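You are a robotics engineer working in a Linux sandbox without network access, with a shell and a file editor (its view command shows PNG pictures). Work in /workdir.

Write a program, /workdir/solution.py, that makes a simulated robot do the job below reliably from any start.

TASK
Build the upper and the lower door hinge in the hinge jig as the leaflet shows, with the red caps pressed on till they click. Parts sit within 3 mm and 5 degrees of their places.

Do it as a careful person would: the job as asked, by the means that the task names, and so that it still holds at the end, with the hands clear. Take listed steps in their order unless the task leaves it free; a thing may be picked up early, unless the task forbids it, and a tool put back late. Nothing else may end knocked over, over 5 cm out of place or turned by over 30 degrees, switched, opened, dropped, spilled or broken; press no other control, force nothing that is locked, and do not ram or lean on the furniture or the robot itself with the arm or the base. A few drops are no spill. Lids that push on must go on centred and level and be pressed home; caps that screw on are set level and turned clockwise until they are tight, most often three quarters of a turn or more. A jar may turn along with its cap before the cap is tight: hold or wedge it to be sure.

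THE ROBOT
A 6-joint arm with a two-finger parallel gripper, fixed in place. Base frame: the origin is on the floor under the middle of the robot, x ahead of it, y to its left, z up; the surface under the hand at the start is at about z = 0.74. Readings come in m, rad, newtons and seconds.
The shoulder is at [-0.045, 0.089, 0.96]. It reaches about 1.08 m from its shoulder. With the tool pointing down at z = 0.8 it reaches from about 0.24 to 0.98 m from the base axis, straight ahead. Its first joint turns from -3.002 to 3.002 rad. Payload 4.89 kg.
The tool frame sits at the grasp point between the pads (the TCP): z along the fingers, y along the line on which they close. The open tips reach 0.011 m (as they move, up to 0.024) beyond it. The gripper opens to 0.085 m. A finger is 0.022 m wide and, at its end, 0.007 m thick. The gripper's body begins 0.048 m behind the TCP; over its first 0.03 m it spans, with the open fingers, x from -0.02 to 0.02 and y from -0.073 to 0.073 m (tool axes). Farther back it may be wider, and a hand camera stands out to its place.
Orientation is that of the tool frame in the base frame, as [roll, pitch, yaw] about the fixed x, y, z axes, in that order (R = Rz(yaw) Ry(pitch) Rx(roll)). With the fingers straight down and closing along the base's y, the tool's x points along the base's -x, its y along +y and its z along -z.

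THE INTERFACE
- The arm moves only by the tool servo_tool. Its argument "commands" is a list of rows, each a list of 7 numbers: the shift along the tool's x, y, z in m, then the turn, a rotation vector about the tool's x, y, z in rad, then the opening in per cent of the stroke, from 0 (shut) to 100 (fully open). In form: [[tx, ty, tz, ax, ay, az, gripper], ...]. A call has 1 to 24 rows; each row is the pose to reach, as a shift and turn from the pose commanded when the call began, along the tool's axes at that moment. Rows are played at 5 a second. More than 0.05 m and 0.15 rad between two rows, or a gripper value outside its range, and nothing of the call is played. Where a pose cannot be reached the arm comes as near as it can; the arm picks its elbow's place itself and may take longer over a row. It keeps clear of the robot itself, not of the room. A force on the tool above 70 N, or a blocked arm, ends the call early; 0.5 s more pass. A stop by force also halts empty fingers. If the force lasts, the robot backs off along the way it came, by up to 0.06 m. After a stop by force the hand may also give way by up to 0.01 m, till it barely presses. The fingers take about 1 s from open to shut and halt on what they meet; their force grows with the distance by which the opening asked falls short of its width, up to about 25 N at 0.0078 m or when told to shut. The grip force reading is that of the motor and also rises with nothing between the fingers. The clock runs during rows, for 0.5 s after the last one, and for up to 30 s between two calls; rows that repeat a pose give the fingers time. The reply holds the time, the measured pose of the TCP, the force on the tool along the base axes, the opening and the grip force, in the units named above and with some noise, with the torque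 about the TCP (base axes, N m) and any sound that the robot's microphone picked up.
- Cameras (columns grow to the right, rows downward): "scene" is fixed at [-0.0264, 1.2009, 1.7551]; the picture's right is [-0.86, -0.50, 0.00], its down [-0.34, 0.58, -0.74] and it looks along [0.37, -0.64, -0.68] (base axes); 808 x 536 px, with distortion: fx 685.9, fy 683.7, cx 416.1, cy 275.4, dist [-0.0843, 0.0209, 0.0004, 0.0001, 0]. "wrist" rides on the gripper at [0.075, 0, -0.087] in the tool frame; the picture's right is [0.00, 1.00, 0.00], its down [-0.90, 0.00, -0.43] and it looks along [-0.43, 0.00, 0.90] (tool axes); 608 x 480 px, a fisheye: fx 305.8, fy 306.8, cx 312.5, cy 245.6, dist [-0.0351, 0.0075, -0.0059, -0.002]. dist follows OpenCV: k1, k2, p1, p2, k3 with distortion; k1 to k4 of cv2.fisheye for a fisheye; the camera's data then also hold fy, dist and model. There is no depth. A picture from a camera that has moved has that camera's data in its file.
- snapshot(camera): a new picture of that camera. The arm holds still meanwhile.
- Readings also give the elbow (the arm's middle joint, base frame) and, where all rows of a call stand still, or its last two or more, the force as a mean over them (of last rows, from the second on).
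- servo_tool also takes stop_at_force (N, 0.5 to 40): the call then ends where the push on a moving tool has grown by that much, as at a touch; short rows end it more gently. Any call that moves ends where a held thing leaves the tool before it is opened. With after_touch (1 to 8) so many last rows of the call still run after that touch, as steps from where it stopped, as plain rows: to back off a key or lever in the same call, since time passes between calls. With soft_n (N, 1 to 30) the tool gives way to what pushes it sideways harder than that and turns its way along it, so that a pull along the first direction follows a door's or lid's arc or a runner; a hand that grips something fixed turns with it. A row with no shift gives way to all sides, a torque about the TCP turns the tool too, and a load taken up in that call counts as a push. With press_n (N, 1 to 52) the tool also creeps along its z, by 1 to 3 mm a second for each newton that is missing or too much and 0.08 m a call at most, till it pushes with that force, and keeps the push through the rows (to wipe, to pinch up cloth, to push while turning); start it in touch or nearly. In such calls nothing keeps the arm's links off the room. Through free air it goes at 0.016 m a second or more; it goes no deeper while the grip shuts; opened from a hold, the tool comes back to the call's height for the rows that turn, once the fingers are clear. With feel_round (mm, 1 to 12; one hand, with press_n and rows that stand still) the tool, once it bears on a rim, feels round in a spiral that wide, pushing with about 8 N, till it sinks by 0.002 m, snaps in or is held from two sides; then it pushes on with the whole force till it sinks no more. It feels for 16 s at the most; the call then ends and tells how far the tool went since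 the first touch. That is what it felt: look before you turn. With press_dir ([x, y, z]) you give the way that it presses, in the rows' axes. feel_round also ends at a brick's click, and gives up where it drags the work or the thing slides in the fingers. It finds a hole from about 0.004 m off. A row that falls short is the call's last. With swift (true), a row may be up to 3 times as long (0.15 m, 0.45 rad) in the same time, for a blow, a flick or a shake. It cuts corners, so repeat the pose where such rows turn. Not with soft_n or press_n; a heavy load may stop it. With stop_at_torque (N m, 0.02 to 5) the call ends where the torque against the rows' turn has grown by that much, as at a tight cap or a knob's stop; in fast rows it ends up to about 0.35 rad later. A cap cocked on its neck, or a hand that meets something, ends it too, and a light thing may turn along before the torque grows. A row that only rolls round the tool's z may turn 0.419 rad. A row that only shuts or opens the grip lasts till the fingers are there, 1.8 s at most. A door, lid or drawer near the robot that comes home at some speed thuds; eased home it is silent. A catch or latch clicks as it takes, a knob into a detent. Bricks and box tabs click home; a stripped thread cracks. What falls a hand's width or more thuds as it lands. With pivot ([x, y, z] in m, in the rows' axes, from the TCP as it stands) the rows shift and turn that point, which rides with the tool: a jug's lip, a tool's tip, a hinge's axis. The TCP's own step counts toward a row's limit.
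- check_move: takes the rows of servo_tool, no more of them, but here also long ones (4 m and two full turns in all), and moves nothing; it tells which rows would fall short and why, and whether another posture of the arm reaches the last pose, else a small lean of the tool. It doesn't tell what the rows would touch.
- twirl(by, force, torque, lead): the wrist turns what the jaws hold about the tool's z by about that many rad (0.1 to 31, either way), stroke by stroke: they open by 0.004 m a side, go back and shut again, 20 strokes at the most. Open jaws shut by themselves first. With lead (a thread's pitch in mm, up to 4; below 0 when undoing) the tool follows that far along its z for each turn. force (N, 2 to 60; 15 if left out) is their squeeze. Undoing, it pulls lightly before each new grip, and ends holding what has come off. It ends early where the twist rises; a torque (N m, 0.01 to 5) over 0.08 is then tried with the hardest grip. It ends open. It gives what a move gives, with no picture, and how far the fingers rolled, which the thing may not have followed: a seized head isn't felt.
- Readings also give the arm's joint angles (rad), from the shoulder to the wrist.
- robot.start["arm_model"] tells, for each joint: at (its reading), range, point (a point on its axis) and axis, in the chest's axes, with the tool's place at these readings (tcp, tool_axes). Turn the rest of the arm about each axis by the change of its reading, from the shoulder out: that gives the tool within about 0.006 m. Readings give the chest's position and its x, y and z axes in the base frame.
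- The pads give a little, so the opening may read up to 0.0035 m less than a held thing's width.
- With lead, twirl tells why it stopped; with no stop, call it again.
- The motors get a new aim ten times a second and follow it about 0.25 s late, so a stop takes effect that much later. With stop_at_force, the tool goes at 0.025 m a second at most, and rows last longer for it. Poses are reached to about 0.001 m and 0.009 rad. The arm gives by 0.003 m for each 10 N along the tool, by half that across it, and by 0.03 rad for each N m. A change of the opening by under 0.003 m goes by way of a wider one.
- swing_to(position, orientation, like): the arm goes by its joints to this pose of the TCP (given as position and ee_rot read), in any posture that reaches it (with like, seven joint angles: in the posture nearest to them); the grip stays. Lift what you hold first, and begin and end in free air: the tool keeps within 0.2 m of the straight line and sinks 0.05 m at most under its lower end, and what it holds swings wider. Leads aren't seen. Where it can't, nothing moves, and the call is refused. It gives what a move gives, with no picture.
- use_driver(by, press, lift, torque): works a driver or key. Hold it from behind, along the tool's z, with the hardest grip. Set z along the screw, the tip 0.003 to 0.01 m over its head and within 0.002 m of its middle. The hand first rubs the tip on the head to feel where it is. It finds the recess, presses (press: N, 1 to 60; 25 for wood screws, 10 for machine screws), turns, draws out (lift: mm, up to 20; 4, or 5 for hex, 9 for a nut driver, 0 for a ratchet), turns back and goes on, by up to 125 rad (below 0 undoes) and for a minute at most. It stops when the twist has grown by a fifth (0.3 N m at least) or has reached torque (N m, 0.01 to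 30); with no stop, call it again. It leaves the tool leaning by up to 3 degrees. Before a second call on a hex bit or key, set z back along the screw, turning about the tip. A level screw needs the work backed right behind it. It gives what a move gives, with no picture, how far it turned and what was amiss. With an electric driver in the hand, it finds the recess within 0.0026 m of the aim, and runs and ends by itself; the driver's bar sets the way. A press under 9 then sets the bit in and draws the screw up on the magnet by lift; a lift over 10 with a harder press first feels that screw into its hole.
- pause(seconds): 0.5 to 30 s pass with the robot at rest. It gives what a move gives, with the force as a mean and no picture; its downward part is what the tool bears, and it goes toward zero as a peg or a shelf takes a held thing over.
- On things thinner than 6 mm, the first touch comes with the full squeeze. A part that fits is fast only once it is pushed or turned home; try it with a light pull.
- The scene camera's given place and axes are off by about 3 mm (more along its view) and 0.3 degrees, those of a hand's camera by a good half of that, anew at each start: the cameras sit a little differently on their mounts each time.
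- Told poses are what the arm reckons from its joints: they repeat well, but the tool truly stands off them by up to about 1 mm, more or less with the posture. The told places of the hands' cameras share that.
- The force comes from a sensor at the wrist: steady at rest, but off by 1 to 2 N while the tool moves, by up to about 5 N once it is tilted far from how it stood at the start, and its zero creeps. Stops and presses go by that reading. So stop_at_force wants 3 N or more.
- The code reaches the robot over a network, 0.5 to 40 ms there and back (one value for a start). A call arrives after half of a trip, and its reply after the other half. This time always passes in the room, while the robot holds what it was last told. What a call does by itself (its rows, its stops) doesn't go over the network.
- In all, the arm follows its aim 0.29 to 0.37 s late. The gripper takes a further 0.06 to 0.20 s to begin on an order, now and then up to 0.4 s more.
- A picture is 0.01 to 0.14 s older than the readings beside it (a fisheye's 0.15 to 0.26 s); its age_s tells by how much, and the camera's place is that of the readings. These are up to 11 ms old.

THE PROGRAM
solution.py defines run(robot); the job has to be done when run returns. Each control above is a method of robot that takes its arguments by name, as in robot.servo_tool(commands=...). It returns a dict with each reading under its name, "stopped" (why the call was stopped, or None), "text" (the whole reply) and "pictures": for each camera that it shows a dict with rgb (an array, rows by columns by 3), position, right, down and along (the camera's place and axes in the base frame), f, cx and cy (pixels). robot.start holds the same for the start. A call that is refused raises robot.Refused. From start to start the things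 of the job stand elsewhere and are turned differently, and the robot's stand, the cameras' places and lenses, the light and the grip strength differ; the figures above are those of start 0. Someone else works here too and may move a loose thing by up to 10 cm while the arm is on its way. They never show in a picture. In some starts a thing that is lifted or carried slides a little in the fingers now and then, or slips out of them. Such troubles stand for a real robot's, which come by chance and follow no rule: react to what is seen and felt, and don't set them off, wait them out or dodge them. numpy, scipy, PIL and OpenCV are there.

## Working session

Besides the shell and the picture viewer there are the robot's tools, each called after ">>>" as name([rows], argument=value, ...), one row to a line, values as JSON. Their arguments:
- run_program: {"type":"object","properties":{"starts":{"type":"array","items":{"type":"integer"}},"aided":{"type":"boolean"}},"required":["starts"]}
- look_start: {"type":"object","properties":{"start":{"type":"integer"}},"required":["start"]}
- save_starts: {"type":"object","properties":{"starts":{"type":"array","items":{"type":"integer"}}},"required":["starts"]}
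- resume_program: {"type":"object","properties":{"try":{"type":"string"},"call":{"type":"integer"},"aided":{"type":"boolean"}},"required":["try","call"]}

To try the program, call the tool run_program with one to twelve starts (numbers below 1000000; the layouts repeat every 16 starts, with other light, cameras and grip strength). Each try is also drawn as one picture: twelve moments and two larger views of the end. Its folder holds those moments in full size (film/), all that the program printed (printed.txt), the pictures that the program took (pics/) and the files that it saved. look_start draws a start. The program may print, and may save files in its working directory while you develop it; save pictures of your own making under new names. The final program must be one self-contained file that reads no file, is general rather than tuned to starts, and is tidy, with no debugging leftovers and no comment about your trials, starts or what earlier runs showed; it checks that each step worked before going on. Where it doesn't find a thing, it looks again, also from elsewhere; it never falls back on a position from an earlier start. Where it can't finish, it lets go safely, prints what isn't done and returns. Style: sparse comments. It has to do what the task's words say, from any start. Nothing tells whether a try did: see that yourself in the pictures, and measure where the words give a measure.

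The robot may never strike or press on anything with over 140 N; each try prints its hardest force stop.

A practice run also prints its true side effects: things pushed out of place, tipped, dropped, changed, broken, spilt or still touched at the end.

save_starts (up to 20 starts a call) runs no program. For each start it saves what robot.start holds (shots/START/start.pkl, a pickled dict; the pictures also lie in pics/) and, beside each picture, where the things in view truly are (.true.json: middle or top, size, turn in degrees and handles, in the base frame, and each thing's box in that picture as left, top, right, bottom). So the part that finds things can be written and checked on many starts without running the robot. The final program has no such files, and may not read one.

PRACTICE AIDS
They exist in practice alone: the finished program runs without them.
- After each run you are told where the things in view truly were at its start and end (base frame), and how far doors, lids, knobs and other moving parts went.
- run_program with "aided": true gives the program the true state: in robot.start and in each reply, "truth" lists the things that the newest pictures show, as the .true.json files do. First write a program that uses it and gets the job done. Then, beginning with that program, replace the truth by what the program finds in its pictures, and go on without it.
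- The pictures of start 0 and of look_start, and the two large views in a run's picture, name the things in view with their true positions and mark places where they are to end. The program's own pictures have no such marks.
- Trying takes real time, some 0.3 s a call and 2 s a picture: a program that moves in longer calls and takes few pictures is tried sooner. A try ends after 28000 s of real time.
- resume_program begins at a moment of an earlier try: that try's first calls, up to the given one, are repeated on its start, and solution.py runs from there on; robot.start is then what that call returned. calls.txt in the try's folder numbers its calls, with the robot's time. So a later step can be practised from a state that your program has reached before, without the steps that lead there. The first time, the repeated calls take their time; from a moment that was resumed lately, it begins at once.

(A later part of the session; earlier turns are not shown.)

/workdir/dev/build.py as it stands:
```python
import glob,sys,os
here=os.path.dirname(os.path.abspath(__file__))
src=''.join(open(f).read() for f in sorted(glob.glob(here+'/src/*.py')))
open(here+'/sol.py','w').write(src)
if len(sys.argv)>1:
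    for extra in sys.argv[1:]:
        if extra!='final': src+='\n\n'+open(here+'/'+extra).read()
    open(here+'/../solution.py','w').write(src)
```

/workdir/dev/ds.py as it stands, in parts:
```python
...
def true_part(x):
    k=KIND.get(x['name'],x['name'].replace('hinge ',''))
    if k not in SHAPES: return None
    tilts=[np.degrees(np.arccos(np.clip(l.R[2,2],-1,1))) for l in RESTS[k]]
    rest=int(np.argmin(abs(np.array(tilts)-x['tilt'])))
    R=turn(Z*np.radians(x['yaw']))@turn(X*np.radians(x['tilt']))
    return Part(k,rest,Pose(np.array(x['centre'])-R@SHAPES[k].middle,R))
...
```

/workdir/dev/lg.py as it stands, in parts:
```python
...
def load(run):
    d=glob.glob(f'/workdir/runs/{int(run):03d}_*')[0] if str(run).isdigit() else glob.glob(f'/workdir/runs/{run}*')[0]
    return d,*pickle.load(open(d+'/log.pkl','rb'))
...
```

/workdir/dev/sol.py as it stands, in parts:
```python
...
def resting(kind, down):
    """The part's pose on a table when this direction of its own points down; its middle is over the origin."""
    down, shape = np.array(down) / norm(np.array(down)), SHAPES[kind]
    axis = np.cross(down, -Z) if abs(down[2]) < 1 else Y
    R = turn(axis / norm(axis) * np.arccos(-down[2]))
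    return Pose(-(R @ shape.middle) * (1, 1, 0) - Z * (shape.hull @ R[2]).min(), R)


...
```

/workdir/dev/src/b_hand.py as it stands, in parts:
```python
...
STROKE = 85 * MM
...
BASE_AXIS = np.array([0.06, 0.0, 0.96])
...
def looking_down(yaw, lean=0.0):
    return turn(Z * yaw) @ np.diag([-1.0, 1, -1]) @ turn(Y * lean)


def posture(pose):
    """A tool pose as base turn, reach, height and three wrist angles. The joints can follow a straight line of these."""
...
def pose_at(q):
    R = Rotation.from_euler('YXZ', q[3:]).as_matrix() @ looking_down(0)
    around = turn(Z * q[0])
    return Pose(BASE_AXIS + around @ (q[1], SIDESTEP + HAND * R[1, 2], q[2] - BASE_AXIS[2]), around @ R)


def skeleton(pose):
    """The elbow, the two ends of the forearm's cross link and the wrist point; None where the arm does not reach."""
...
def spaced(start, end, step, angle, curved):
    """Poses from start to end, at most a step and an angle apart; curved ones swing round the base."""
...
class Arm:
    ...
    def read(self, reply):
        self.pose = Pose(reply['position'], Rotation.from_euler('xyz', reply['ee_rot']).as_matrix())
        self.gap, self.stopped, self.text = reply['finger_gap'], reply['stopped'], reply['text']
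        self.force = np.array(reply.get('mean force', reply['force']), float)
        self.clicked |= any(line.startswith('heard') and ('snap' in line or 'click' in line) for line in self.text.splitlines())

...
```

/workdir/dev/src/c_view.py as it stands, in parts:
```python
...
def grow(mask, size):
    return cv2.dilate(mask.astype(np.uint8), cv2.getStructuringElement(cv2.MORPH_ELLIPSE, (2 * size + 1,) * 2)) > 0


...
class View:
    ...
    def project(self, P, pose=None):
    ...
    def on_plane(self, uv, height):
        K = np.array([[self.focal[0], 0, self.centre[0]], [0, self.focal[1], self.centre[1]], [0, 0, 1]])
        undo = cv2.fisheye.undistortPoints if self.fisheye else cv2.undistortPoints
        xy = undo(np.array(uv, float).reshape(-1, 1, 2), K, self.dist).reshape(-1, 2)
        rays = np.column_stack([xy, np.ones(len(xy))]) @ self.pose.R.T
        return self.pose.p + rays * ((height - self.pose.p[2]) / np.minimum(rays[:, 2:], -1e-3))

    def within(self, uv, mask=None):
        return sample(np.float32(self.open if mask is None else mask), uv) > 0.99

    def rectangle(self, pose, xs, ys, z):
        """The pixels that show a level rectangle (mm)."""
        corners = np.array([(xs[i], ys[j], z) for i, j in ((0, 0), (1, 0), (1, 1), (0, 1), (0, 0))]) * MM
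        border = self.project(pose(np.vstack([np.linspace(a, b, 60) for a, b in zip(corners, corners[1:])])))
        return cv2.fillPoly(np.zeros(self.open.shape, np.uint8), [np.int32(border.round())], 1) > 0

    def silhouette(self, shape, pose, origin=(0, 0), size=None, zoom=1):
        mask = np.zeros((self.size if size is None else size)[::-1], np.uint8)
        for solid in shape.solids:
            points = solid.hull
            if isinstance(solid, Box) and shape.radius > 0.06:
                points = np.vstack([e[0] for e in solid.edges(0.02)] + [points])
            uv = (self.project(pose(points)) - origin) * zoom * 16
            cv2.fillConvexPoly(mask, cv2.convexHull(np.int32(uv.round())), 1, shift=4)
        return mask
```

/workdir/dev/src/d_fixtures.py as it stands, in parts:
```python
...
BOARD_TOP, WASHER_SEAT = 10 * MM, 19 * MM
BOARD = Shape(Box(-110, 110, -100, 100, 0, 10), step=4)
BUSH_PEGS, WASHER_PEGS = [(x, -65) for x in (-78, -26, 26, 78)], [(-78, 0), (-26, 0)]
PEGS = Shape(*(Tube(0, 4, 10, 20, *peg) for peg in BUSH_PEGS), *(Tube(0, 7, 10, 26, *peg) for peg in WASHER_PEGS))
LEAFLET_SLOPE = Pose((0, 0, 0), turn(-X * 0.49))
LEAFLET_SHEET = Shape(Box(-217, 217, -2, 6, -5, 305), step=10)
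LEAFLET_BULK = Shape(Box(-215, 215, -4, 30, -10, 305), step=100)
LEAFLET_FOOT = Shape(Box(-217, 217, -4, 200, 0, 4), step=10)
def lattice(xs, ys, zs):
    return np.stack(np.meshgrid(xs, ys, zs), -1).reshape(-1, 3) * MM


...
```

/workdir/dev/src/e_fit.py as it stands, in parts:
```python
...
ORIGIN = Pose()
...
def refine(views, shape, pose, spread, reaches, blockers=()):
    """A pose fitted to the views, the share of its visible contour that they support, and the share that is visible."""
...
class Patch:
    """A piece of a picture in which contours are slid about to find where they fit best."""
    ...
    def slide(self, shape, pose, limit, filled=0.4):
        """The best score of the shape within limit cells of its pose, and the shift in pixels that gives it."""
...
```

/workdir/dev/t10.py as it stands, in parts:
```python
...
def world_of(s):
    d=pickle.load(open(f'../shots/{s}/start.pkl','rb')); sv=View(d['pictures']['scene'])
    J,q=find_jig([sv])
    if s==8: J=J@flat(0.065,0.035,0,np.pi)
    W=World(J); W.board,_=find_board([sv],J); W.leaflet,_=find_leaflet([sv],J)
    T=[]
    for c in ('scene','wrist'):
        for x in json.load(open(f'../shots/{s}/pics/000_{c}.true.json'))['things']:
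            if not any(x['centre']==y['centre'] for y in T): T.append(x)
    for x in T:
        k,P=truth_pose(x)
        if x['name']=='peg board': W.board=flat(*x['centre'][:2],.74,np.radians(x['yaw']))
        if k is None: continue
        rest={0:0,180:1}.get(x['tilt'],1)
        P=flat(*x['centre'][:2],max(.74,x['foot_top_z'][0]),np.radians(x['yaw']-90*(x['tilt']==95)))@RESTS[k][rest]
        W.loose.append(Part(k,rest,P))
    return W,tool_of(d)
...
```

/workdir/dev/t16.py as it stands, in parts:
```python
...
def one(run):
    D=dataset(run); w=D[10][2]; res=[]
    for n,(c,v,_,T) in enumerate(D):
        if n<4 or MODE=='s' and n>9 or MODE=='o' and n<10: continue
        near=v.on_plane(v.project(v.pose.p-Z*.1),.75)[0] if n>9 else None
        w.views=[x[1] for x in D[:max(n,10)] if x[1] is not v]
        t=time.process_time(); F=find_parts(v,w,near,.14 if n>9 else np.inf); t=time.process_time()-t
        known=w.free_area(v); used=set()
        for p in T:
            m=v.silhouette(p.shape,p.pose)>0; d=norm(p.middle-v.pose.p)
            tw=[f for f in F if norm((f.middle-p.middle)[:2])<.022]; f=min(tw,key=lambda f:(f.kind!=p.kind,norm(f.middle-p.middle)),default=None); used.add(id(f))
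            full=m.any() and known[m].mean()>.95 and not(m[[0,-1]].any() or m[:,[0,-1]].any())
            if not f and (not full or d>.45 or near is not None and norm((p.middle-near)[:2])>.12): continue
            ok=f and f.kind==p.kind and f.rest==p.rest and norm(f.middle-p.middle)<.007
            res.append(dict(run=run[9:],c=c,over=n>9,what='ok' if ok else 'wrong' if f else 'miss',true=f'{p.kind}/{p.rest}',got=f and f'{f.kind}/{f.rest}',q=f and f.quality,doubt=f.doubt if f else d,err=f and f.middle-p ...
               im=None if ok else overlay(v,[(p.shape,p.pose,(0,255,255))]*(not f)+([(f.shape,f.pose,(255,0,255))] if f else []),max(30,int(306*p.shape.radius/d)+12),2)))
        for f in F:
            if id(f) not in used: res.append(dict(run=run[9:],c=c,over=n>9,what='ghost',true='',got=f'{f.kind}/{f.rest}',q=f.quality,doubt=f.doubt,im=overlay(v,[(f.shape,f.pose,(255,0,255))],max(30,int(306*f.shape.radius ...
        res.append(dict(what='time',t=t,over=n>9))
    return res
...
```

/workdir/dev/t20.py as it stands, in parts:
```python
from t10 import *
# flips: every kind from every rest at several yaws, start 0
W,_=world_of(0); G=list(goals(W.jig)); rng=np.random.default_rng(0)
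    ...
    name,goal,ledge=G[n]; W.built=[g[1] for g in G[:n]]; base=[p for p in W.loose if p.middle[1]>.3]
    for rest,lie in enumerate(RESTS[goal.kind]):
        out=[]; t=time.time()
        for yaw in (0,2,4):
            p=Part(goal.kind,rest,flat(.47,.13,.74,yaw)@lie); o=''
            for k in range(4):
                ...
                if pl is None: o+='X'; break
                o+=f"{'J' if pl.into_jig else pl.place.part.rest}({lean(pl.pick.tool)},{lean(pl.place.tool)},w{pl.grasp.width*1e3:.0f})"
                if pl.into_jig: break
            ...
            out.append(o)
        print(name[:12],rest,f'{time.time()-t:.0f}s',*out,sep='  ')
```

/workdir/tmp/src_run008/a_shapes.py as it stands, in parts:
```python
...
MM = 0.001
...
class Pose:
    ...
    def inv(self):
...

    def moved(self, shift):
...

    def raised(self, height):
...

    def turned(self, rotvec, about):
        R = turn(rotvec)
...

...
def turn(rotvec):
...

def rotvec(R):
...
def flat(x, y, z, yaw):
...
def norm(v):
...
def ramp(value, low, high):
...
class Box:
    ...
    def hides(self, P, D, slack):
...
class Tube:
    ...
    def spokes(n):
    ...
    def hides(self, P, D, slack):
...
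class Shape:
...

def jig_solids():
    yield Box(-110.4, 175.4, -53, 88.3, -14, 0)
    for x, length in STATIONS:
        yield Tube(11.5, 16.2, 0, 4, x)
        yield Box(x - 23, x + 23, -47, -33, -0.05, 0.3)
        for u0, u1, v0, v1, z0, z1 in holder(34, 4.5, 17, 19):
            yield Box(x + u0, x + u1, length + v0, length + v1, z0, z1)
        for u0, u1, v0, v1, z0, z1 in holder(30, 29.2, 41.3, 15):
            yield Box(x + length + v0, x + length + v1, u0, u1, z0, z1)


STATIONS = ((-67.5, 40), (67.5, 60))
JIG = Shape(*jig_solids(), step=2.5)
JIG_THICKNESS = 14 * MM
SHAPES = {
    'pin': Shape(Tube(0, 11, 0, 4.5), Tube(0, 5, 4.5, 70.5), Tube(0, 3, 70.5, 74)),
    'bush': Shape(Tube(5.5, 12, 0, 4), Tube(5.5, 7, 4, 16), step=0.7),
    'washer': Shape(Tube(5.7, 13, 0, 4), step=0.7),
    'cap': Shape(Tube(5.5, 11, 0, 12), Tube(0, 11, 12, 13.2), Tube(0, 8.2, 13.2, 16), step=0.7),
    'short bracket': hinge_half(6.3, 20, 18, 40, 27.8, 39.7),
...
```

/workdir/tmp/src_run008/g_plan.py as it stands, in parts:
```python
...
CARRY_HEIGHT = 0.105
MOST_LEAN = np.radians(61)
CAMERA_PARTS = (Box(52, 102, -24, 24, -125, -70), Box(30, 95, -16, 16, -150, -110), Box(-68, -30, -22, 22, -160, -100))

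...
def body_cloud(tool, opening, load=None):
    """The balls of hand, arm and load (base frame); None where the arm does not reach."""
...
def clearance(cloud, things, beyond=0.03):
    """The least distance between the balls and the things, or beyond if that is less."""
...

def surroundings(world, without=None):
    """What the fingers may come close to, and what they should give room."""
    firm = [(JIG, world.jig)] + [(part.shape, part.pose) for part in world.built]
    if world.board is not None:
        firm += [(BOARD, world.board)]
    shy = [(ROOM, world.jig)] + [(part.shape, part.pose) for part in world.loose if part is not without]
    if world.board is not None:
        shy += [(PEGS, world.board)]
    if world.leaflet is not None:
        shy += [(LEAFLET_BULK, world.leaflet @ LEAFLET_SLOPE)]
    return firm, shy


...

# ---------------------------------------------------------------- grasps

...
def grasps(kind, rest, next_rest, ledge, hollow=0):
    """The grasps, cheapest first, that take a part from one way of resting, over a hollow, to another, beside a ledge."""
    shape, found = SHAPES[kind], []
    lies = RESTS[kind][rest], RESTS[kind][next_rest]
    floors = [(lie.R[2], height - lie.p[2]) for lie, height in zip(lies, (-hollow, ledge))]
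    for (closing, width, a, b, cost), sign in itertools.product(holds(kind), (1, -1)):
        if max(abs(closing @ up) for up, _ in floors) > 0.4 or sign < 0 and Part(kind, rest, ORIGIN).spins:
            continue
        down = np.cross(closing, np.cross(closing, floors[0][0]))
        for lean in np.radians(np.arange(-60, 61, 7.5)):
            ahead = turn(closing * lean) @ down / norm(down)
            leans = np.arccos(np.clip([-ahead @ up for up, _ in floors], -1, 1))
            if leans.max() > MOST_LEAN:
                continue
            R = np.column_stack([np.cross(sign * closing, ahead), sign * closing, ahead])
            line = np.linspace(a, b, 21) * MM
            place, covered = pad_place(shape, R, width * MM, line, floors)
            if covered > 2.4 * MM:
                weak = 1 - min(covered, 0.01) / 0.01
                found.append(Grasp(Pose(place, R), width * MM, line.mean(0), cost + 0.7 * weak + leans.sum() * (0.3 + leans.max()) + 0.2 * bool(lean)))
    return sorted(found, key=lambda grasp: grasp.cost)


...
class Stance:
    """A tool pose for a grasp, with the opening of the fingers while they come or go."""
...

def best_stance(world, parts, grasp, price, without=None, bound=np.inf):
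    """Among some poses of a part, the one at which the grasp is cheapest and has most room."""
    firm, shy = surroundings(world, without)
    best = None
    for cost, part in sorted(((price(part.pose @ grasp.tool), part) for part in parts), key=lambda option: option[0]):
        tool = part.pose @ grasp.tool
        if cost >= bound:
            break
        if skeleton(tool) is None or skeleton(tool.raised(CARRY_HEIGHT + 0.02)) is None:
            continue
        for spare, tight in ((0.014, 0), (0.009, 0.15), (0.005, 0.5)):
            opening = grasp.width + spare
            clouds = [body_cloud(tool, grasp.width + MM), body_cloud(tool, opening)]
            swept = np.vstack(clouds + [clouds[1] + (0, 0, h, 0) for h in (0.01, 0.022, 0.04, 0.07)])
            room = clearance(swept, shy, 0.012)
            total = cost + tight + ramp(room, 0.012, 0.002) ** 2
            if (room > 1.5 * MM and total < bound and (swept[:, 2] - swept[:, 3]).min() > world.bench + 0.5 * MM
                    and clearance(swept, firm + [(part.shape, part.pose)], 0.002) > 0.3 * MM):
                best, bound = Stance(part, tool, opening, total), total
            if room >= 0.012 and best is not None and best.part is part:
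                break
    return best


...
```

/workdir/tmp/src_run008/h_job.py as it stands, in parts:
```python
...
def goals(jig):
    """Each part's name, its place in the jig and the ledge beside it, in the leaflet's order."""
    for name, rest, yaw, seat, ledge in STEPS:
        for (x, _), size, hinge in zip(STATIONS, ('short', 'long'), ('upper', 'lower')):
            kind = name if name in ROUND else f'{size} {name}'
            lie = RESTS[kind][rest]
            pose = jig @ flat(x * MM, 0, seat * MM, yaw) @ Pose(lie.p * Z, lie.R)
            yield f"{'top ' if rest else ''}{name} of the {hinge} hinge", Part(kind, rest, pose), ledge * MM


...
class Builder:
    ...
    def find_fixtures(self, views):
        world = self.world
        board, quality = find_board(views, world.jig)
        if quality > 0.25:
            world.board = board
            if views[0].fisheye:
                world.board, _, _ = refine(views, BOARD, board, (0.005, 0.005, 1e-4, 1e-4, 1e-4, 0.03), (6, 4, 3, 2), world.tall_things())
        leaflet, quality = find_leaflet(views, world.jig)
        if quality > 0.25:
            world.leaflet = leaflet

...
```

```bash
cd /workdir/dev; python - <<'E'
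def sub(f,a,b,n=1):
    s=open(f).read(); assert s.count(a)>=1,(f,a); open(f,'w').write(s.replace(a,b) if n==0 else s.replace(a,b,n))
f='src/a_shapes.py'
sub(f,"""def jig_solids():
    yield Box(-110.4, 175.4, -53, 88.3, -14, 0)
    for x, length in STATIONS:
        yield Tube(11.5, 16.2, 0, 4, x)
        yield Box(x - 23, x + 23, -47, -33, -0.05, 0.3)
""","""def jig_fittings():
    for x, length in STATIONS:
        yield Tube(11.5, 16.2, 0, 4, x)
""")
sub(f,"""JIG = Shape(*jig_solids(), step=2.5)
""","""PLATE = Shape(Box(-110.4, 175.4, -53, 88.3, -14, 0), step=10)
LABELS = Shape(*(Box(x - 23, x + 23, -47, -33, -0.05, 0.3) for x, _ in STATIONS), step=10)
FITTINGS = Shape(*jig_fittings(), step=2.5)
JIG = Shape(*PLATE.solids, *LABELS.solids, *FITTINGS.solids, step=2.5)
""")
sub(f,"if isinstance(solid, Box) and shape.radius > 0.06:","",0) if 0 else None
sub('src/c_view.py',"if isinstance(solid, Box) and shape.radius > 0.06:","if isinstance(solid, Box) and norm(solid.hi - solid.lo) > 0.1:")
sub('src/d_fixtures.py',"""PEGS = Shape(*(Tube(0, 4, 10, 20, *peg) for peg in BUSH_PEGS), *(Tube(0, 7, 10, 26, *peg) for peg in WASHER_PEGS))""",
"""PEGS = Shape(*(Tube(0, 4, 10, 20, *peg) for peg in BUSH_PEGS), *(Tube(0, 7, 10, 26, *peg) for peg in WASHER_PEGS))""")
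E
cat > src/f_parts.py <<'E'


# ---------------------------------------------------------------- the loose parts

# A way of resting is named by the direction of the part's own that points down.
UPRIGHT, INVERTED, ON_RIM = (0, 0, -1), (0, 0, 1), (1, 0, 0.12)
ROUND = ('pin', 'bush', 'washer', 'cap')
WORK_AREA = ((-475, 650), (-338, 460))
SIGHT = 0.48
ROOM = Shape(Box(-2000, 655, 465, 600, -14, 1500), Box(655, 800, -900, 600, -14, 1500),
             Box(-690, -478, -68, 158, -14, 40), Box(-2000, -550, -68, 158, -14, 105), Box(-2000, -690, -340, 465, -14, 280),
             step=400)


@functools.lru_cache(None)
def lie(kind, rest):
    """The pose of a part that rests on a table, with its middle over the origin."""
    down, shape = np.array(rest) / norm(np.array(rest)), SHAPES[kind]
    axis = np.cross(down, -Z) if abs(down[2]) < 1 else Y
    R = turn(axis / norm(axis) * np.arccos(-down[2]))
    return Pose(-(R @ shape.middle) * (1, 1, 0) - Z * (shape.hull @ R[2]).min(), R)


def flat_rests(kind):
    if kind in ROUND:
        return [UPRIGHT] + {'pin': [(1, 0, 0.091)], 'bush': [INVERTED, (1, 0, 0.417), ON_RIM], 'washer': [],
                            'cap': [INVERTED, (1, 0, 0)]}[kind]
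    eye, _, plate = SHAPES[kind].solids
    side, top = (plate.hi[0] - eye.radius) / (plate.lo[1] + 3 * MM), (plate.hi[2] - eye.z1) / (plate.lo[1] + eye.radius)
    return [UPRIGHT, (0, -top, 1), (0, 1, 0), (1, -side, 0), (-1, -side, 0)]


def leaning_rests(kind):
    """Ways of resting that are spread over all the ways in which a part may lean on something."""
    for tilt in np.radians(np.arange(1, 95 if kind == 'washer' else 180, 17.8)):
        for x, y, _ in Tube.spokes(1 if kind in ROUND else int(18 * np.sin(tilt)) + 1) * np.sin(tilt):
            yield x, y, -np.cos(tilt)


RESTS = {kind: flat_rests(kind) for kind in SHAPES}


class Part:
    """Outline tells how well a part's edges and silhouette were seen, quality adds its colours; doubt grows with distance."""

    def __init__(self, kind, rest, pose, quality=1.0, doubt=0.0):
        self.kind, self.rest, self.pose, self.shape = kind, rest, pose, SHAPES[kind]
        self.outline, self.quality, self.doubt = quality, quality, doubt
        self.middle = pose(self.shape.middle)
        self.leans = rest not in RESTS[kind]
        self.fallen = rest != UPRIGHT and (kind, rest) != ('bush', INVERTED)
        self.spins = kind in ROUND and rest in (UPRIGHT, INVERTED)

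    @property
    def bottom(self):
        return self.pose(self.shape.hull)[:, 2].min()

    def at(self, pose):
        return Part(self.kind, self.rest, pose, self.quality, self.doubt)


def laid(kind, rest, place):
    return Part(kind, rest, place @ lie(kind, rest))


def leaning(kind, pose):
    if kind in ROUND:
        pose = pose @ flat(0, 0, 0, np.arctan2(-pose.R[2, 1], -pose.R[2, 0]))
    return Part(kind, tuple(-pose.R[2]), pose)


class World:
    """What is known of the bench: the fixtures, the loose parts, the parts in the jig and the kinds that have gone astray."""

    def __init__(self, jig):
        self.jig, self.board, self.leaflet = jig, None, None
        self.loose, self.built, self.astray = [], [], set()
        self.views, self.shunned = [], []

    @property
    def bench(self):
        return self.jig.p[2] - JIG_THICKNESS

    def off_jig(self, point):
        return PLATE.distance(self.jig.inv()(point) * (1, 1, 0) - Z * MM)

    def floor(self, point):
        if self.board is not None and BOARD.distance(self.board.inv()(point) * (1, 1, 0) + Z * MM) < 0:
            return self.bench + BOARD_TOP
        return self.jig.p[2] if self.off_jig(point) < 0 else self.bench

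    def heights(self, point):
        """The heights at which a part may rest about here."""
        return {self.floor(point + d) for d in Tube.spokes(4) * 0.008}

    def peg_seats(self):
        """The parts that the board's pegs may hold."""
        seats = [('bush', INVERTED, peg, BOARD_TOP) for peg in BUSH_PEGS] + [('washer', UPRIGHT, peg, WASHER_SEAT) for peg in WASHER_PEGS]
        return [laid(kind, rest, self.board @ flat(x * MM, y * MM, height, 0))
                for kind, rest, (x, y), height in seats if self.board is not None]

    def firm_things(self):
        things = [(JIG, self.jig)] + [(part.shape, part.pose) for part in self.built]
        return things + ([] if self.board is None else [(BOARD, self.board)])

    def screens(self, point):
        """What may stand between a camera and a point."""
        things = [(FITTINGS, self.jig)] * (self.off_jig(point) < 0.05) + [(part.shape, part.pose) for part in self.built]
        return things + ([] if self.leaflet is None else [(LEAFLET_SHEET, self.leaflet @ LEAFLET_SLOPE)])

    def has_room_for(self, part):
        points = part.pose(part.shape.points[::3])
        return part.bottom > self.bench - 0.003 and all(shape.distance(pose.inv()(points)).min() > -0.003 for shape, pose in self.firm_things())

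    def witnesses(self, view, spot):
        """Up to two other views that show a spot from other sides."""
        chosen, screens = [view], self.screens(spot) + [(ROOM, self.jig)]
        for other in sorted(self.views, key=lambda other: norm(other.pose.p - spot)):
            ways = [(v.pose.p - spot) / norm(v.pose.p - spot) for v in chosen + [other]]
            if (len(chosen) < 3 and norm(other.pose.p - spot) < SIGHT and max(way @ ways[-1] for way in ways[:-1]) < 0.96
                    and other.within(other.project(spot + Tube.spokes(4) * 0.01)).all()
                    and not any(shape.hides(pose.inv()(spot[None]), pose.inv()(other.pose.p))[0] for shape, pose in screens)):
                chosen.append(other)
        return chosen[1:]

    def free_area(self, view):
        """The pixels in which to look for loose parts. The jig counts once something has gone astray."""
        area = view.rectangle(self.jig, *WORK_AREA, -14)
        fixtures = [(LABELS if self.astray else JIG, self.jig)] + [(part.shape, part.pose) for part in self.built]
        if self.leaflet is not None:
            fixtures += [(LEAFLET_SHEET, self.leaflet @ LEAFLET_SLOPE), (LEAFLET_FOOT, self.leaflet)]
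        return area & view.open & ~grow(sum(view.silhouette(*fixture) for fixture in fixtures) > 0, 2)

    def figure(self, view):
        """How unlike the bench, the board or the jig each pixel is."""
        if view.figure is not None:
            return view.figure
        figure = np.maximum(ramp(np.hypot(view.red, view.blue), 0.07, 0.15), ramp(abs(view.light + 0.1), 0.45, 0.75))
        slabs = [(PLATE, self.jig, (0.09, 0.09, 0.55))] + [(BOARD, self.board, (0.13, 0.16, 0.45))] * (self.board is not None)
        for slab, pose, scales in slabs:
            top, foot = (view.rectangle(pose, *np.array([slab.low, slab.high]).T[:2] / MM, end[2] / MM) for end in (slab.high, slab.low))
            inner = ~grow(~top, 2) & view.open
            if inner.sum() > 100:
                maps = np.dstack([view.red, view.blue, view.light]) / np.float32(scales)
                off = maps - np.median(maps[inner], 0)
                rim = np.minimum(figure, ramp(norm(off[..., :2]), 1, 1.6))
                figure = np.where(inner, ramp(norm(off), 0.7, 1.3), np.where(grow(top | foot, 3), rim, figure))
        yellow = grow(view.silhouette(FITTINGS, self.jig), 3) * ramp(view.red - view.blue, 0.2, 0.4) * ramp(view.red, 0.9, 0.8)
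        view.figure = np.float32(figure * (1 - yellow))
        return view.figure


# The ranges of a part's redness, blueness, shadows and highlights, as logarithms relative to the bench.
FINISHES = {'pin': ((0.08, 0.38), (-0.18, 0.18), (-0.7, 0.2), (-0.2, 0.9)),
            'bush': ((0.22, 0.68), (-1.0, -0.05), (-1.3, 0.1), (-0.3, 0.95)),
            'washer': ((0.08, 0.3), (-0.05, 0.2), (-0.3, 0.6), (0.3, 0.9)),
            'cap': ((0.85, 1.5), (-0.3, 0.15), (-1.9, -0.3), (-0.85, 0.1)),
            'bracket': ((0.08, 0.25), (-0.03, 0.18), (-2.2, -0.65), (-1.1, 0.27)),
            'leaf': ((0.06, 0.22), (0.02, 0.2), (-0.75, 0.2), (-0.1, 0.98))}


def finish_match(view, kind, pixels, slack=1.0):
    """How well the colours of the pixels suit the kind of part, from 0 to 1."""
    if not view.red[pixels].size:
        return 0.0
    values = np.r_[np.percentile(view.red[pixels], 70), np.percentile(view.blue[pixels], 30), np.percentile(view.light[pixels], (15, 85))]
    low, high = np.array(FINISHES[kind.split()[-1]]).T
    return 1 - ramp(norm((values - np.clip(values, low, high)) / (0.15, 0.15, 0.4, 0.2)), 0, slack)


def colour_support(view, part):
    inside = cv2.erode(view.silhouette(part.shape, part.pose), np.ones((2, 2))) > 0
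    return finish_match(view, part.kind, inside & view.open)


def region_support(view, world, part):
    """How well the part's silhouette stands out from what it lies on."""
    inside, figure = view.silhouette(part.shape, part.pose) > 0, world.figure(view)
    ring = grow(inside, 4) & ~grow(inside, 1) & view.open
    inside &= view.open
    return figure[inside].mean() - 0.6 * figure[ring].mean() if inside.any() and ring.any() else 0.0


def settle_on_edges(views, world, part, freedom=1.0):
    """The part fitted to the edges in the views, and rated."""
    tilt = 0.15 if part.leans else 0.002 if part.rest == UPRIGHT or part.spins else 0.05
    lift = 0.004 if part.leans and len(views) > 1 else 0.4 * MM
    spread = np.array([0.004, 0.004, lift, tilt, tilt, 1e-4 if part.spins else 0.1]) * freedom ** 3
    distance = min(norm(view.pose.p - part.middle) for view in views)
    reaches = np.maximum(np.array([3, 2, 1.4, 1]) * freedom * views[0].focal[0] * MM / distance, 2)
    pose, share, seen = refine(views, part.shape, part.pose, spread, reaches, world.screens(part.middle))
    part = leaning(part.kind, pose) if part.leans else part.at(pose)
    colour, region = np.mean([(colour_support(view, part), region_support(view, world, part)) for view in views], 0)
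    part.doubt, part.outline = distance / max(seen, 0.1) ** 2, (0.65 * share + 0.35 * region) * min(1, 0.6 + seen / 2)
    part.quality = part.outline * (0.35 + 0.65 * colour)
    return part


def settle_in_depth(view, witnesses, world, part):
    """A leaning part at the place along its line of sight that other views bear out."""
    part = settle_on_edges([view], world, settle_on_edges([view], world, part, 1.4))
    way = (view.pose.p - part.middle) / (view.pose.p - part.middle)[2]
    trials = [settle_on_edges([view] + witnesses, world, part.at(part.pose.moved(way * height)))
              for height in np.arange(-0.012, 0.035, 0.008) if part.quality > 0.4]
    return max(trials, key=lambda trial: trial.quality * world.has_room_for(trial), default=part)


def evidence(part, world, witnesses):
    """What speaks for one reading of a blob. Other views count, but little where the part may since have been moved."""
    backing = [max(settle_on_edges([view], world, part, 0.4).quality, part.quality - 0.4) for view in witnesses]
    odds = np.mean([part.quality, np.mean(backing or part.quality)]) - 0.33 - 0.05 * (part.fallen + part.leans)
    return odds * part.shape.radius ** 0.7


def guesses(view, world, patch, pixels, ways):
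    """The likeliest pose for a blob of pixels as each kind of part in each way of resting."""
    centre, limit = np.mean(pixels[::-1], 1), max(np.ptp(pixels, axis=1)) / 2 * patch.zoom + 6
    for (kind, rest), height in itertools.product(ways, world.heights(view.on_plane(centre, world.bench + 0.015)[0])):
        part = laid(kind, rest, Pose(Z * height))
        middle, yaw = centre, 0
        for swings, reach in ((np.arange(0, 360, 20 if kind in ('bush', 'cap') else 12), limit), ((0, -4, 4), 8), ((0, -1.5, 1.5), 4)):
            x, y, _ = view.on_plane(middle, part.middle[2])[0]
            trials = [(*patch.slide(part.shape, flat(x, y, 0, angle) @ part.pose, reach), angle)
                      for angle in ([0] if part.spins else yaw + np.radians(swings))]
            score, shift, yaw = max(trials, key=lambda trial: trial[0])
            middle = middle + shift
        x, y, _ = view.on_plane(middle, part.middle[2])[0]
        part = Part(kind, rest, flat(x, y, 0, yaw) @ part.pose, score * (1 + finish_match(view, kind, pixels, 1.7)) / 2)
        if score > 0.15 and (part.leans or height in world.heights(part.middle)):
            yield part


def collide(a, b):
    return min(p.shape.distance(p.pose.inv()(q.middle)) for p, q in ((a, b), (b, a))) < 6 * MM


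def find_parts(view, world, near=None, within=np.inf):
    """The loose parts that a view shows, or those within a distance of a point."""
    known, figure = world.free_area(view), world.figure(view)
    left = cv2.morphologyEx(np.uint8((figure > 0.5) & known), cv2.MORPH_CLOSE, np.ones((2, 2)))
    left = cv2.morphologyEx(left, cv2.MORPH_OPEN, cv2.getStructuringElement(cv2.MORPH_ELLIPSE, (5, 5)))
    found = []

    def fitted(part, witnesses=()):
        if part.leans:
            part = settle_in_depth(view, witnesses, world, part)
        else:
            part = settle_on_edges([view], world, part, 0.5 if part.kind == 'pin' and part.fallen else 1)
        inside = (view.silhouette(part.shape, part.pose) > 0) & view.open
        fresh = ramp(left[inside].sum() / max(inside.sum(), 1), 0, 0.3 if part.kind == 'pin' and not part.fallen else 0.55)
        part.quality *= fresh * (world.has_room_for(part) and not any(collide(part, other) for other in found))
        return part

    def accept(part):
        found.append(part)
        inside = view.silhouette(part.shape, part.pose) > 0
        left[grow(inside, 3)], known[inside] = 0, False

    def wanted(spots, sizes):
        return (norm(spots - view.pose.p) < SIGHT) & (near is None or norm((spots - near)[..., :2]) < within + sizes)

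    for seat in world.peg_seats():
        part = fitted(seat) if wanted(seat.middle, 0.01) else None
        if part and part.quality > 0.36 + 50 * norm(part.middle - seat.middle) and part.outline > 0.45:
            accept(part)
    while True:
        _, labels, stats, centres = cv2.connectedComponentsWithStats(left)
        spots = view.on_plane(np.nan_to_num(centres), world.bench + 0.015)
        scales = view.focal[0] / norm(spots - view.pose.p)
        areas = stats[:, 4] / scales ** 2
        areas = areas * (np.arange(len(areas)) > 0) * wanted(spots, np.sqrt(areas) / 2)
        k = np.argmax(areas)
        if areas[k] < 70 * MM ** 2:
            return found
        pixels, witnesses = np.nonzero(labels == k), world.witnesses(view, spots[k])
        radius = min(max(stats[k, 2:4]) / 2 + 0.06 * scales[k], 260)
        patch = Patch(view, centres[k], radius, min(1, 800 / scales[k]), figure, known)
        kinds = [kind for kind in (world.astray if world.off_jig(spots[k]) < 0 else SHAPES)
                 if finish_match(view, kind, pixels, 1.7) and (kind in ROUND or areas[k] > 400 * MM ** 2)]
        rounds = [[(kind, rest) for kind in kinds for rest in RESTS[kind] if laid(kind, rest, ORIGIN).fallen == fallen] for fallen in (False, True)]
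        rounds += [[(kind, rest) for rest in leaning_rests(kind)] for kind in kinds if kind in world.astray and witnesses and scales[k] > 950]
        options = []
        for ways in rounds:
            likely = sorted(guesses(view, world, patch, pixels, ways), key=lambda part: -part.quality)
            parts = [fitted(part, witnesses) for part in likely[:5]]
            options += [(evidence(part, world, witnesses), part) for part in parts if part.quality > 0.52]
            _, best = max(options, key=lambda option: option[0], default=(0, None))
            covered = grow(view.silhouette(best.shape, best.pose), 3)[pixels].mean() if best else 0
            if areas[k] < 180 * MM ** 2 or covered > 0.6 and best.quality > 0.72:
                break
        if covered:
            accept(best)
        else:
            left[pixels] = 0
E
sed -i 's/world.tall_things())$/world.screens(board.p))/' src/h_job.py
python - <<'E'
def sub(f,a,b,n=1):
    s=open(f).read(); assert s.count(a)>=1,(f,a); open(f,'w').write(s.replace(a,b) if n==0 else s.replace(a,b,n))
sub('/workdir/dev/ds.py',"tilts=[np.degrees(np.arccos(np.clip(l.R[2,2],-1,1))) for l in RESTS[k]]","tilts=[np.degrees(np.arccos(np.clip(lie(k,l).R[2,2],-1,1))) for l in RESTS[k]]")
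sub('/workdir/dev/ds.py',"rest=int(np.argmin(abs(np.array(tilts)-x['tilt'])))","rest=RESTS[k][int(np.argmin(abs(np.array(tilts)-x['tilt'])))]")
sub('/workdir/dev/t10.py',"rest={0:0,180:1}.get(x['tilt'],1)","rest=RESTS[k][{0:0,180:1}.get(x['tilt'],1)]")
sub('/workdir/dev/t10.py',"@RESTS[k][rest]","@lie(k,rest)")
sub('/workdir/dev/t16.py',"true=f'{p.kind}/{p.rest}',got=f and f'{f.kind}/{f.rest}'","true=nm(p),got=f and nm(f)")
sub('/workdir/dev/t16.py',"got=f'{f.kind}/{f.rest}'","got=nm(f)")
open('/workdir/dev/t1.py','a').write("def nm(p): return f\"{p.kind}/{'L' if p.leans else RESTS[p.kind].index(p.rest)}\"\n")
E
python build.py; time python t16.py a
```

```text
multiprocessing.pool.RemoteTraceback: 
"""
Traceback (most recent call last):
  File "/workdir/dev/t16.py", line 11, in one
    t=time.process_time(); F=find_parts(v,w,near,.14 if n>9 else np.inf); t=time.process_time()-t
                             ~~~~~~~~~~^^^^^^^^^^^^^^^^^^^^^^^^^^^^^^^^^
  File "/workdir/dev/sol.py", line 996, in find_parts
    part = fitted(seat) if wanted(seat.middle, 0.01) else None
           ~~~~~~^^^^^^
  File "/workdir/dev/sol.py", line 981, in fitted
    part = settle_on_edges([view], world, part, 0.5 if part.kind == 'pin' and part.fallen else 1)
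  File "/workdir/dev/sol.py", line 924, in settle_on_edges
    pose, share, seen = refine(views, part.shape, part.pose, spread, reaches, world.screens(part.middle))
                                                                              ~~~~~~~~~~~~~^^^^^^^^^^^^^
  File "/workdir/dev/sol.py", line 841, in screens
    things = [(FITTINGS, self.jig)] * (self.off_jig(point) < 0.05) + [(part.shape, part.pose) for part in self.built]
             ~~~~~~~~~~~~~~~~~~~~~~~^~~~~~~~~~~~~~~~~~~~~~~~~~~~~~
TypeError: can't multiply sequence by non-int of type 'numpy.bool'
"""

The above exception was the direct cause of the following exception:

Traceback (most recent call last):
  File "/workdir/dev/t16.py", line 27, in <module>
    with Pool(2) as P: R=sum(P.map(one,RUNS,1),[])
                             ~~~~~^^^^^^^^^^^^
TypeError: can't multiply sequence by non-int of type 'numpy.bool'

real	0m8.123s
user	0m13.977s
sys	0m1.148s
```

```bash
cd /workdir/dev; python - <<'E'
def sub(f,a,b,n=1):
    s=open(f).read(); assert s.count(a)>=1,(f,a); open(f,'w').write(s.replace(a,b) if n==0 else s.replace(a,b,n))
def between(f,a,b,new):
    s=open(f).read(); i=s.index(a); j=s.index(b,i) if b else len(s); open(f,'w').write(s[:i]+new+s[j:])
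sub('src/f_parts.py',"things = [(FITTINGS, self.jig)] * (self.off_jig(point) < 0.05) + [(part.shape, part.pose) for part in self.built]\n",
 "things = [(part.shape, part.pose) for part in self.built] + ([(FITTINGS, self.jig)] if self.off_jig(point) < 0.05 else [])\n")
f='src/g_plan.py'
between(f,"def surroundings","# ---------------------------------------------------------------- grasps",'''def shy_things(world, without=None):
    """What the hand should give room. It may come close to the firm things."""
    things = [(ROOM, world.jig)] + [(part.shape, part.pose) for part in world.loose if part is not without]
    if world.board is not None:
        things += [(PEGS, world.board)]
    if world.leaflet is not None:
        things += [(LEAFLET_BULK, world.leaflet @ LEAFLET_SLOPE)]
    return things


def room_for(world, tool, opening, load=None, enough=0.012):
    """How far hand, arm and load keep from everything; below 0 also where the arm does not reach."""
    cloud = body_cloud(tool, opening, load)
    if cloud is None:
        return -1
    return min((cloud[:, 2] - cloud[:, 3]).min() - world.bench, clearance(cloud, world.firm_things() + shy_things(world), enough))


def route(world, start, end, opening, load=None):
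    """Poses that lead up, over and down to the end by the first way that keeps well clear, else by the least tight one."""
    def lifted(pose, extra):
        cloud = body_cloud(pose, opening, load)
        lowest = pose.p[2] - 0.08 if cloud is None else (cloud[:, 2] - cloud[:, 3]).min()
        return pose.raised(max(0, world.bench + CARRY_HEIGHT + sag + extra - lowest))

    sag = 0 if load is None or load.kind in ROUND else 0.03
    if norm(end.p - start.p) < 0.16 and all(room_for(world, pose, opening, load) > 0.006 for pose in spaced(start, end, 0.02, 0.1, True)[:-1]):
        return spaced(start, end, 0.04, 0.135, True)
    best, least = None, np.inf
    for aside, (extra, pull) in itertools.product((0, 0.12, -0.12), DETOURS):
        corners = [lifted(start, extra), lifted(end, extra)]
        if pull or aside:
            a, b = (posture(corner) + (aside, 0, 0, 0, 0, 0) for corner in corners)
            a[1] = b[1] = max(min(a[1], b[1]) - pull, 0.38)
            corners[1:1] = pose_at(a), pose_at(b)
        over = [pose for a, b in zip(corners, corners[1:]) for pose in spaced(a, b, 0.045, 0.135, True)]
        tightness = 0 if skeleton(over[-1]) is not None else np.inf
        for pose in over[:-1]:
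            if tightness < least:
                room = room_for(world, pose, opening, load)
                tightness += ramp(room, 0.012, 0.002) if room > MM else np.inf
        if tightness < least:
            up = spaced(start, corners[0], 0.04, 0.135, False) + corners[:1] if corners[0].p[2] > start.p[2] + MM else []
            down = corners[-1:] + spaced(corners[-1], end, 0.04, 0.135, False) if corners[-1].p[2] > end.p[2] + MM else []
            best, least = up + over + down, tightness
        if not least:
            break
    return best


def viewpoint(world, target, offset, yaw):
    """A free tool pose, turned as nearly as may be to the yaw, that has the target at an offset in its frame."""
    outward = np.cross((target - BASE_AXIS) * (1, 1, 0), Z)
    options = itertools.product((0, 0.25, 0.5, 0.75), np.radians(np.arange(-180, 180, 20)), (0, 0.05, 0.1))
    for lean, swing, back in sorted(options, key=lambda option: 3 * option[0] + abs(option[1]) / 2 + 10 * option[2]):
        R = turn(outward / norm(outward) * lean) @ looking_down(yaw + swing)
        tool = Pose(target - R @ (np.array(offset) + Z * back), R)
        if room_for(world, tool, STROKE, enough=0.02) >= 0.02:
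            return tool
    return None


''')
sub(f,"CAMERA_PARTS =","DETOURS = ((0, 0), (0, 0.06), (0.04, 0), (0.04, 0.08), (0.04, 0.16), (0.1, 0.08), (0.1, 0.25), (0.2, 0.1))\nCAMERA_PARTS =")
sub(f,"""    lies = RESTS[kind][rest], RESTS[kind][next_rest]
    floors = [(lie.R[2], height - lie.p[2]) for lie, height in zip(lies, (-hollow, ledge))]
""","""    floors = [(pose.R[2], height - pose.p[2]) for pose, height in ((lie(kind, rest), -hollow), (lie(kind, next_rest), ledge))]
""")
sub(f,"max(abs(closing @ up) for up, _ in floors) > 0.4 or","max(abs(closing @ up) for up, _ in floors) > (0.4 if rest in RESTS[kind] else 0.62) or")
between(f,"def best_stance",None,'''def in_reach(tool):
    return skeleton(tool) is not None and skeleton(tool.raised(CARRY_HEIGHT + 0.02)) is not None


def best_stance(world, choices, grasp, price=None, without=None, bound=np.inf):
    """Among some poses of a part, each with its cost, the one at which the grasp is cheapest and has most room."""
    def cost_of(part):
        tool = part.pose @ grasp.tool
        failures = sum(norm(tool.p - old.p) < 0.012 and norm(rotvec(tool.R @ old.R.T)) < 0.3 for old in world.shunned)
        return choices[part] + failures + (price(tool) if price else 0)

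    firm, shy, best = world.firm_things(), shy_things(world, without), None
    for cost, part in sorted(((cost_of(part), part) for part in choices), key=lambda option: option[0]):
        tool = part.pose @ grasp.tool
        if cost >= bound:
            break
        for spare, tight in ((0.014, 0), (0.009, 0.15), (0.005, 0.5)) if in_reach(tool) else ():
            opening = grasp.width + spare
            clouds = [body_cloud(tool, grasp.width + MM), body_cloud(tool, opening)]
            swept = np.vstack(clouds + [clouds[1] + (0, 0, h, 0) for h in (0.01, 0.022, 0.04, 0.07)])
            if (swept[:, 2] - swept[:, 3]).min() < world.bench + 0.5 * MM:
                continue
            room = clearance(swept, shy, 0.012)
            total = cost + tight + ramp(room, 0.012, 0.002) ** 2
            if room > 1.5 * MM and total < bound and clearance(swept, firm + [(part.shape, part.pose)], 0.002) > 0.3 * MM:
                best, bound = Stance(part, tool, opening, total), total
                if room >= 0.012:
                    break
    return best


def turns_of(part, always=False):
    """The part at each turn about the vertical that makes no difference to it, at no cost."""
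    angles = np.radians(np.arange(0, 360, 15)) if part.spins or always else [0]
    return {part.at(part.pose.turned(Z * angle, part.middle)): 0 for angle in angles}


class Plan:
    def __init__(self, grasp, pick, place, into_jig):
        self.grasp, self.pick, self.place, self.into_jig = grasp, pick, place, into_jig
        self.cost = grasp.cost + pick.cost + place.cost


def plan_move(world, part, targets, ledge, into_jig, bound):
    """The cheapest way to take a part to one of some target poses."""
    front, best, picks = looking_down(world.jig.yaw + np.pi / 2), None, turns_of(part)
    hollow = 0.004 * (part.bottom > world.floor(part.middle) + 0.005)
    for grasp in grasps(part.kind, part.rest, next(iter(targets)).rest, ledge, hollow):
        if grasp.cost + min(targets.values()) >= bound:
            break
        if not best_stance(world, picks, grasp, without=part, bound=bound - grasp.cost):
            continue
        place = best_stance(world, targets, grasp, lambda tool: 0.1 * norm(rotvec(tool.R @ front.T)), part, bound - grasp.cost)
        pick = place and best_stance(world, picks, grasp, lambda tool: 0.06 * abs(posture(tool) - posture(place.tool))[5],
                                     part, bound - grasp.cost - place.cost)
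        if pick:
            best = Plan(grasp, pick, place, into_jig)
            bound = best.cost
    return best


def free_spot(world):
    """A place on the bench, in easy reach, with as much room round it as there is."""
    spots = world.jig(lattice(np.arange(-400, 450, 25), np.arange(-260, 100, 25), [0]))
    others = [world.jig(JIG.points[::20])] + [other.middle[None] for other in world.loose]
    others += [] if world.board is None else [world.board(BOARD.points)]
    room = norm(spots[:, None, :2] - np.vstack(others)[:, :2]).min(1)
    x, y, _ = spots[np.argmax(np.minimum(room, 0.14) - 0.3 * np.maximum(abs(norm((spots - BASE_AXIS)[:, :2]) - 0.56) - 0.08, 0)
                              - 0.02 * norm(spots - world.jig.p))]
    return Pose((x, y, world.bench))


def set_downs(world, goal, ledge):
    """For one, two and three further moves: the ways to lay a part on a free spot, with the cost from there to its goal."""
    spot, onward = free_spot(world), {goal.rest: turns_of(goal)}
    lies = {rest: list(turns_of(laid(goal.kind, rest, spot), True)) for rest in RESTS[goal.kind] if rest != ON_RIM}
    for _ in range(3):
        costs = {rest: {} for rest in lies}
        for rest, next_rest in itertools.product(lies, onward):
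            for grasp in grasps(goal.kind, rest, next_rest, ledge):
                if len(costs[rest]) > 15 and grasp.cost + min(onward[next_rest].values()) + 0.7 > np.median(list(costs[rest].values())):
                    break
                reached = [in_reach(part.pose @ grasp.tool) for part in lies[rest]]
                easy = list(itertools.compress(lies[rest], np.roll(reached, 1) & reached & np.roll(reached, -1)))
                pick = easy and best_stance(world, dict.fromkeys(easy[::6], 0), grasp)
                place = pick and best_stance(world, onward[next_rest], grasp)
                for part in easy if place else ():
                    costs[rest][part] = min(costs[rest].get(part, np.inf), Plan(grasp, pick, place, False).cost + 0.7)
        onward, ledge = {rest: targets for rest, targets in costs.items() if targets}, 0
        yield onward.values()


def plan_transfer(world, part, goal, ledge):
    """The next move of a part: into the jig, or, where that is awkward, to a free spot to take it anew."""
    best = None if part.leans else plan_move(world, part, turns_of(goal), ledge, True, np.inf)
    if best and best.cost < 1.2:
        return best
    others = copy.copy(world)
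    others.loose = [other for other in world.loose if other is not part]
    for ways in set_downs(others, goal, ledge):
        for targets in sorted(ways, key=lambda targets: min(targets.values())):
            best = plan_move(world, part, targets, 0, False, best.cost if best else np.inf) or best
        if best:
            break
    return best
''')
sub('t20.py',"for rest,lie in enumerate(RESTS[goal.kind]):","for rest in RESTS[goal.kind]:")
sub('t20.py',"p=Part(goal.kind,rest,flat(.47,.13,.74,yaw)@lie)","p=laid(goal.kind,rest,flat(.47,.13,.74,yaw))")
sub('t20.py',"else pl.place.part.rest}","else nm(pl.place.part)[-1]}")
sub('t20.py',"print(name[:12],rest,","print(name[:12],RESTS[goal.kind].index(rest),")
sub('src/h_job.py',"""            lie = RESTS[kind][rest]
            pose = jig @ flat(x * MM, 0, seat * MM, yaw) @ Pose(lie.p * Z, lie.R)
""","""            pose = jig @ flat(x * MM, 0, seat * MM, yaw) @ Pose(lie(kind, rest).p * Z, lie(kind, rest).R)
""")
E
python build.py; (python t20.py 0 2 4 8 12 > ../tmp/o1.txt 2>&1 &  python t20.py 3 6 7 10 > ../tmp/o2.txt 2>&1; wait); cat ../tmp/o1.txt ../tmp/o2.txt
```

```text
top pin of t  0  0s  J(0,0,w10)  J(0,0,w10)  J(0,0,w10)
top pin of t  1  4s  J(45,50,w10)  J(45,50,w10)  1(0,0,w10)J(45,50,w10)
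top bracket   0  1s  J(0,0,w56)  J(0,0,w56)  J(0,0,w56)
top bracket   1  27s  X  X  X
top bracket   2  18s  0(38,52,w56)J(0,0,w56)  2(0,0,w56)0(38,52,w56)J(0,0,w56)  0(38,52,w56)J(0,0,w56)
top bracket   3  22s  0(48,45,w8)J(0,0,w56)  0(48,45,w8)J(0,0,w56)  3(0,0,w40)0(48,45,w8)J(0,0,w56)
top bracket   4  15s  0(35,60,w8)J(0,0,w56)  0(48,45,w8)J(0,0,w56)  0(48,45,w8)J(0,0,w56)
top bush of   0  0s  J(0,0,w14)  J(0,0,w14)  J(0,0,w14)
top bush of   1  0s  X  X  X
top bush of   2  0s  X  X  X
top bush of   3  1s  J(45,52,w14)  J(45,52,w14)  X
top bush of   0  3s  X  X  X
top bush of   1  0s  J(0,0,w24)  J(0,0,w24)  J(0,0,w24)
top bush of   2  1s  1(15,52,w24)J(0,0,w24)  1(37,30,w24)J(0,0,w24)  1(37,30,w24)J(0,0,w24)
top bush of   3  2s  2(0,16,w14)1(37,30,w24)J(0,0,w24)  1(45,38,w24)J(0,0,w24)  1(38,46,w24)J(0,0,w24)
top cap of t  0  0s  J(0,0,w22)  J(0,0,w22)  J(0,0,w22)
top cap of t  1  4s  2(60,30,w22)J(38,52,w22)  2(60,30,w22)J(38,52,w22)  2(60,30,w22)J(38,52,w22)
top cap of t  2  2s  J(38,52,w22)  J(45,45,w22)  J(30,60,w22)
top bracket   0  1s  J(0,0,w56)  J(0,0,w56)  J(0,0,w56)
top bracket   1  29s  X  X  X
top bracket   2  18s  0(38,52,w56)J(0,0,w56)  2(0,0,w56)0(38,52,w56)J(0,0,w56)  0(38,52,w56)J(0,0,w56)
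top bracket   3  22s  0(46,45,w8)J(0,0,w56)  0(46,45,w8)J(0,0,w56)  3(0,0,w40)0(46,45,w8)J(0,0,w56)
top bracket   4  18s  4(0,0,w40)J(32,60,w8)  J(32,60,w8)  J(32,60,w8)
top leaf of   0  1s  J(0,0,w48)  J(0,0,w48)  J(0,0,w48)
top leaf of   1  9s  4(46,47,w8)J(54,37,w8)  3(46,47,w8)0(47,45,w8)J(0,0,w48)  3(46,47,w8)0(47,45,w8)J(0,0,w48)
top leaf of   2  6s  0(38,52,w48)J(0,0,w48)  2(0,0,w48)0(38,52,w48)J(0,0,w48)  0(38,52,w48)J(0,0,w48)
top leaf of   3  4s  J(47,45,w8)  J(47,45,w8)  3(0,0,w36)J(47,45,w8)
top leaf of   4  4s  4(0,0,w36)J(54,37,w8)  J(54,37,w8)  J(54,37,w8)
top leaf of   0  1s  J(0,0,w48)  J(0,0,w48)  J(0,0,w48)
top leaf of   1  18s  4(46,46,w8)0(46,45,w8)J(0,0,w48)  4(46,46,w8)0(46,45,w8)J(0,0,w48)  3(46,46,w8)J(46,45,w8)
top leaf of   2  11s  0(38,52,w48)J(0,0,w48)  2(0,0,w48)0(38,52,w48)J(0,0,w48)  0(38,52,w48)J(0,0,w48)
top leaf of   3  12s  0(46,45,w8)J(0,0,w48)  J(46,45,w8)  3(0,0,w36)J(46,45,w8)
top leaf of   4  12s  4(0,0,w36)0(46,45,w8)J(0,0,w48)  J(60,30,w8)  0(46,45,w8)J(0,0,w48)
top washer o  0  0s  J(0,0,w26)  J(0,0,w26)  J(0,0,w26)
```

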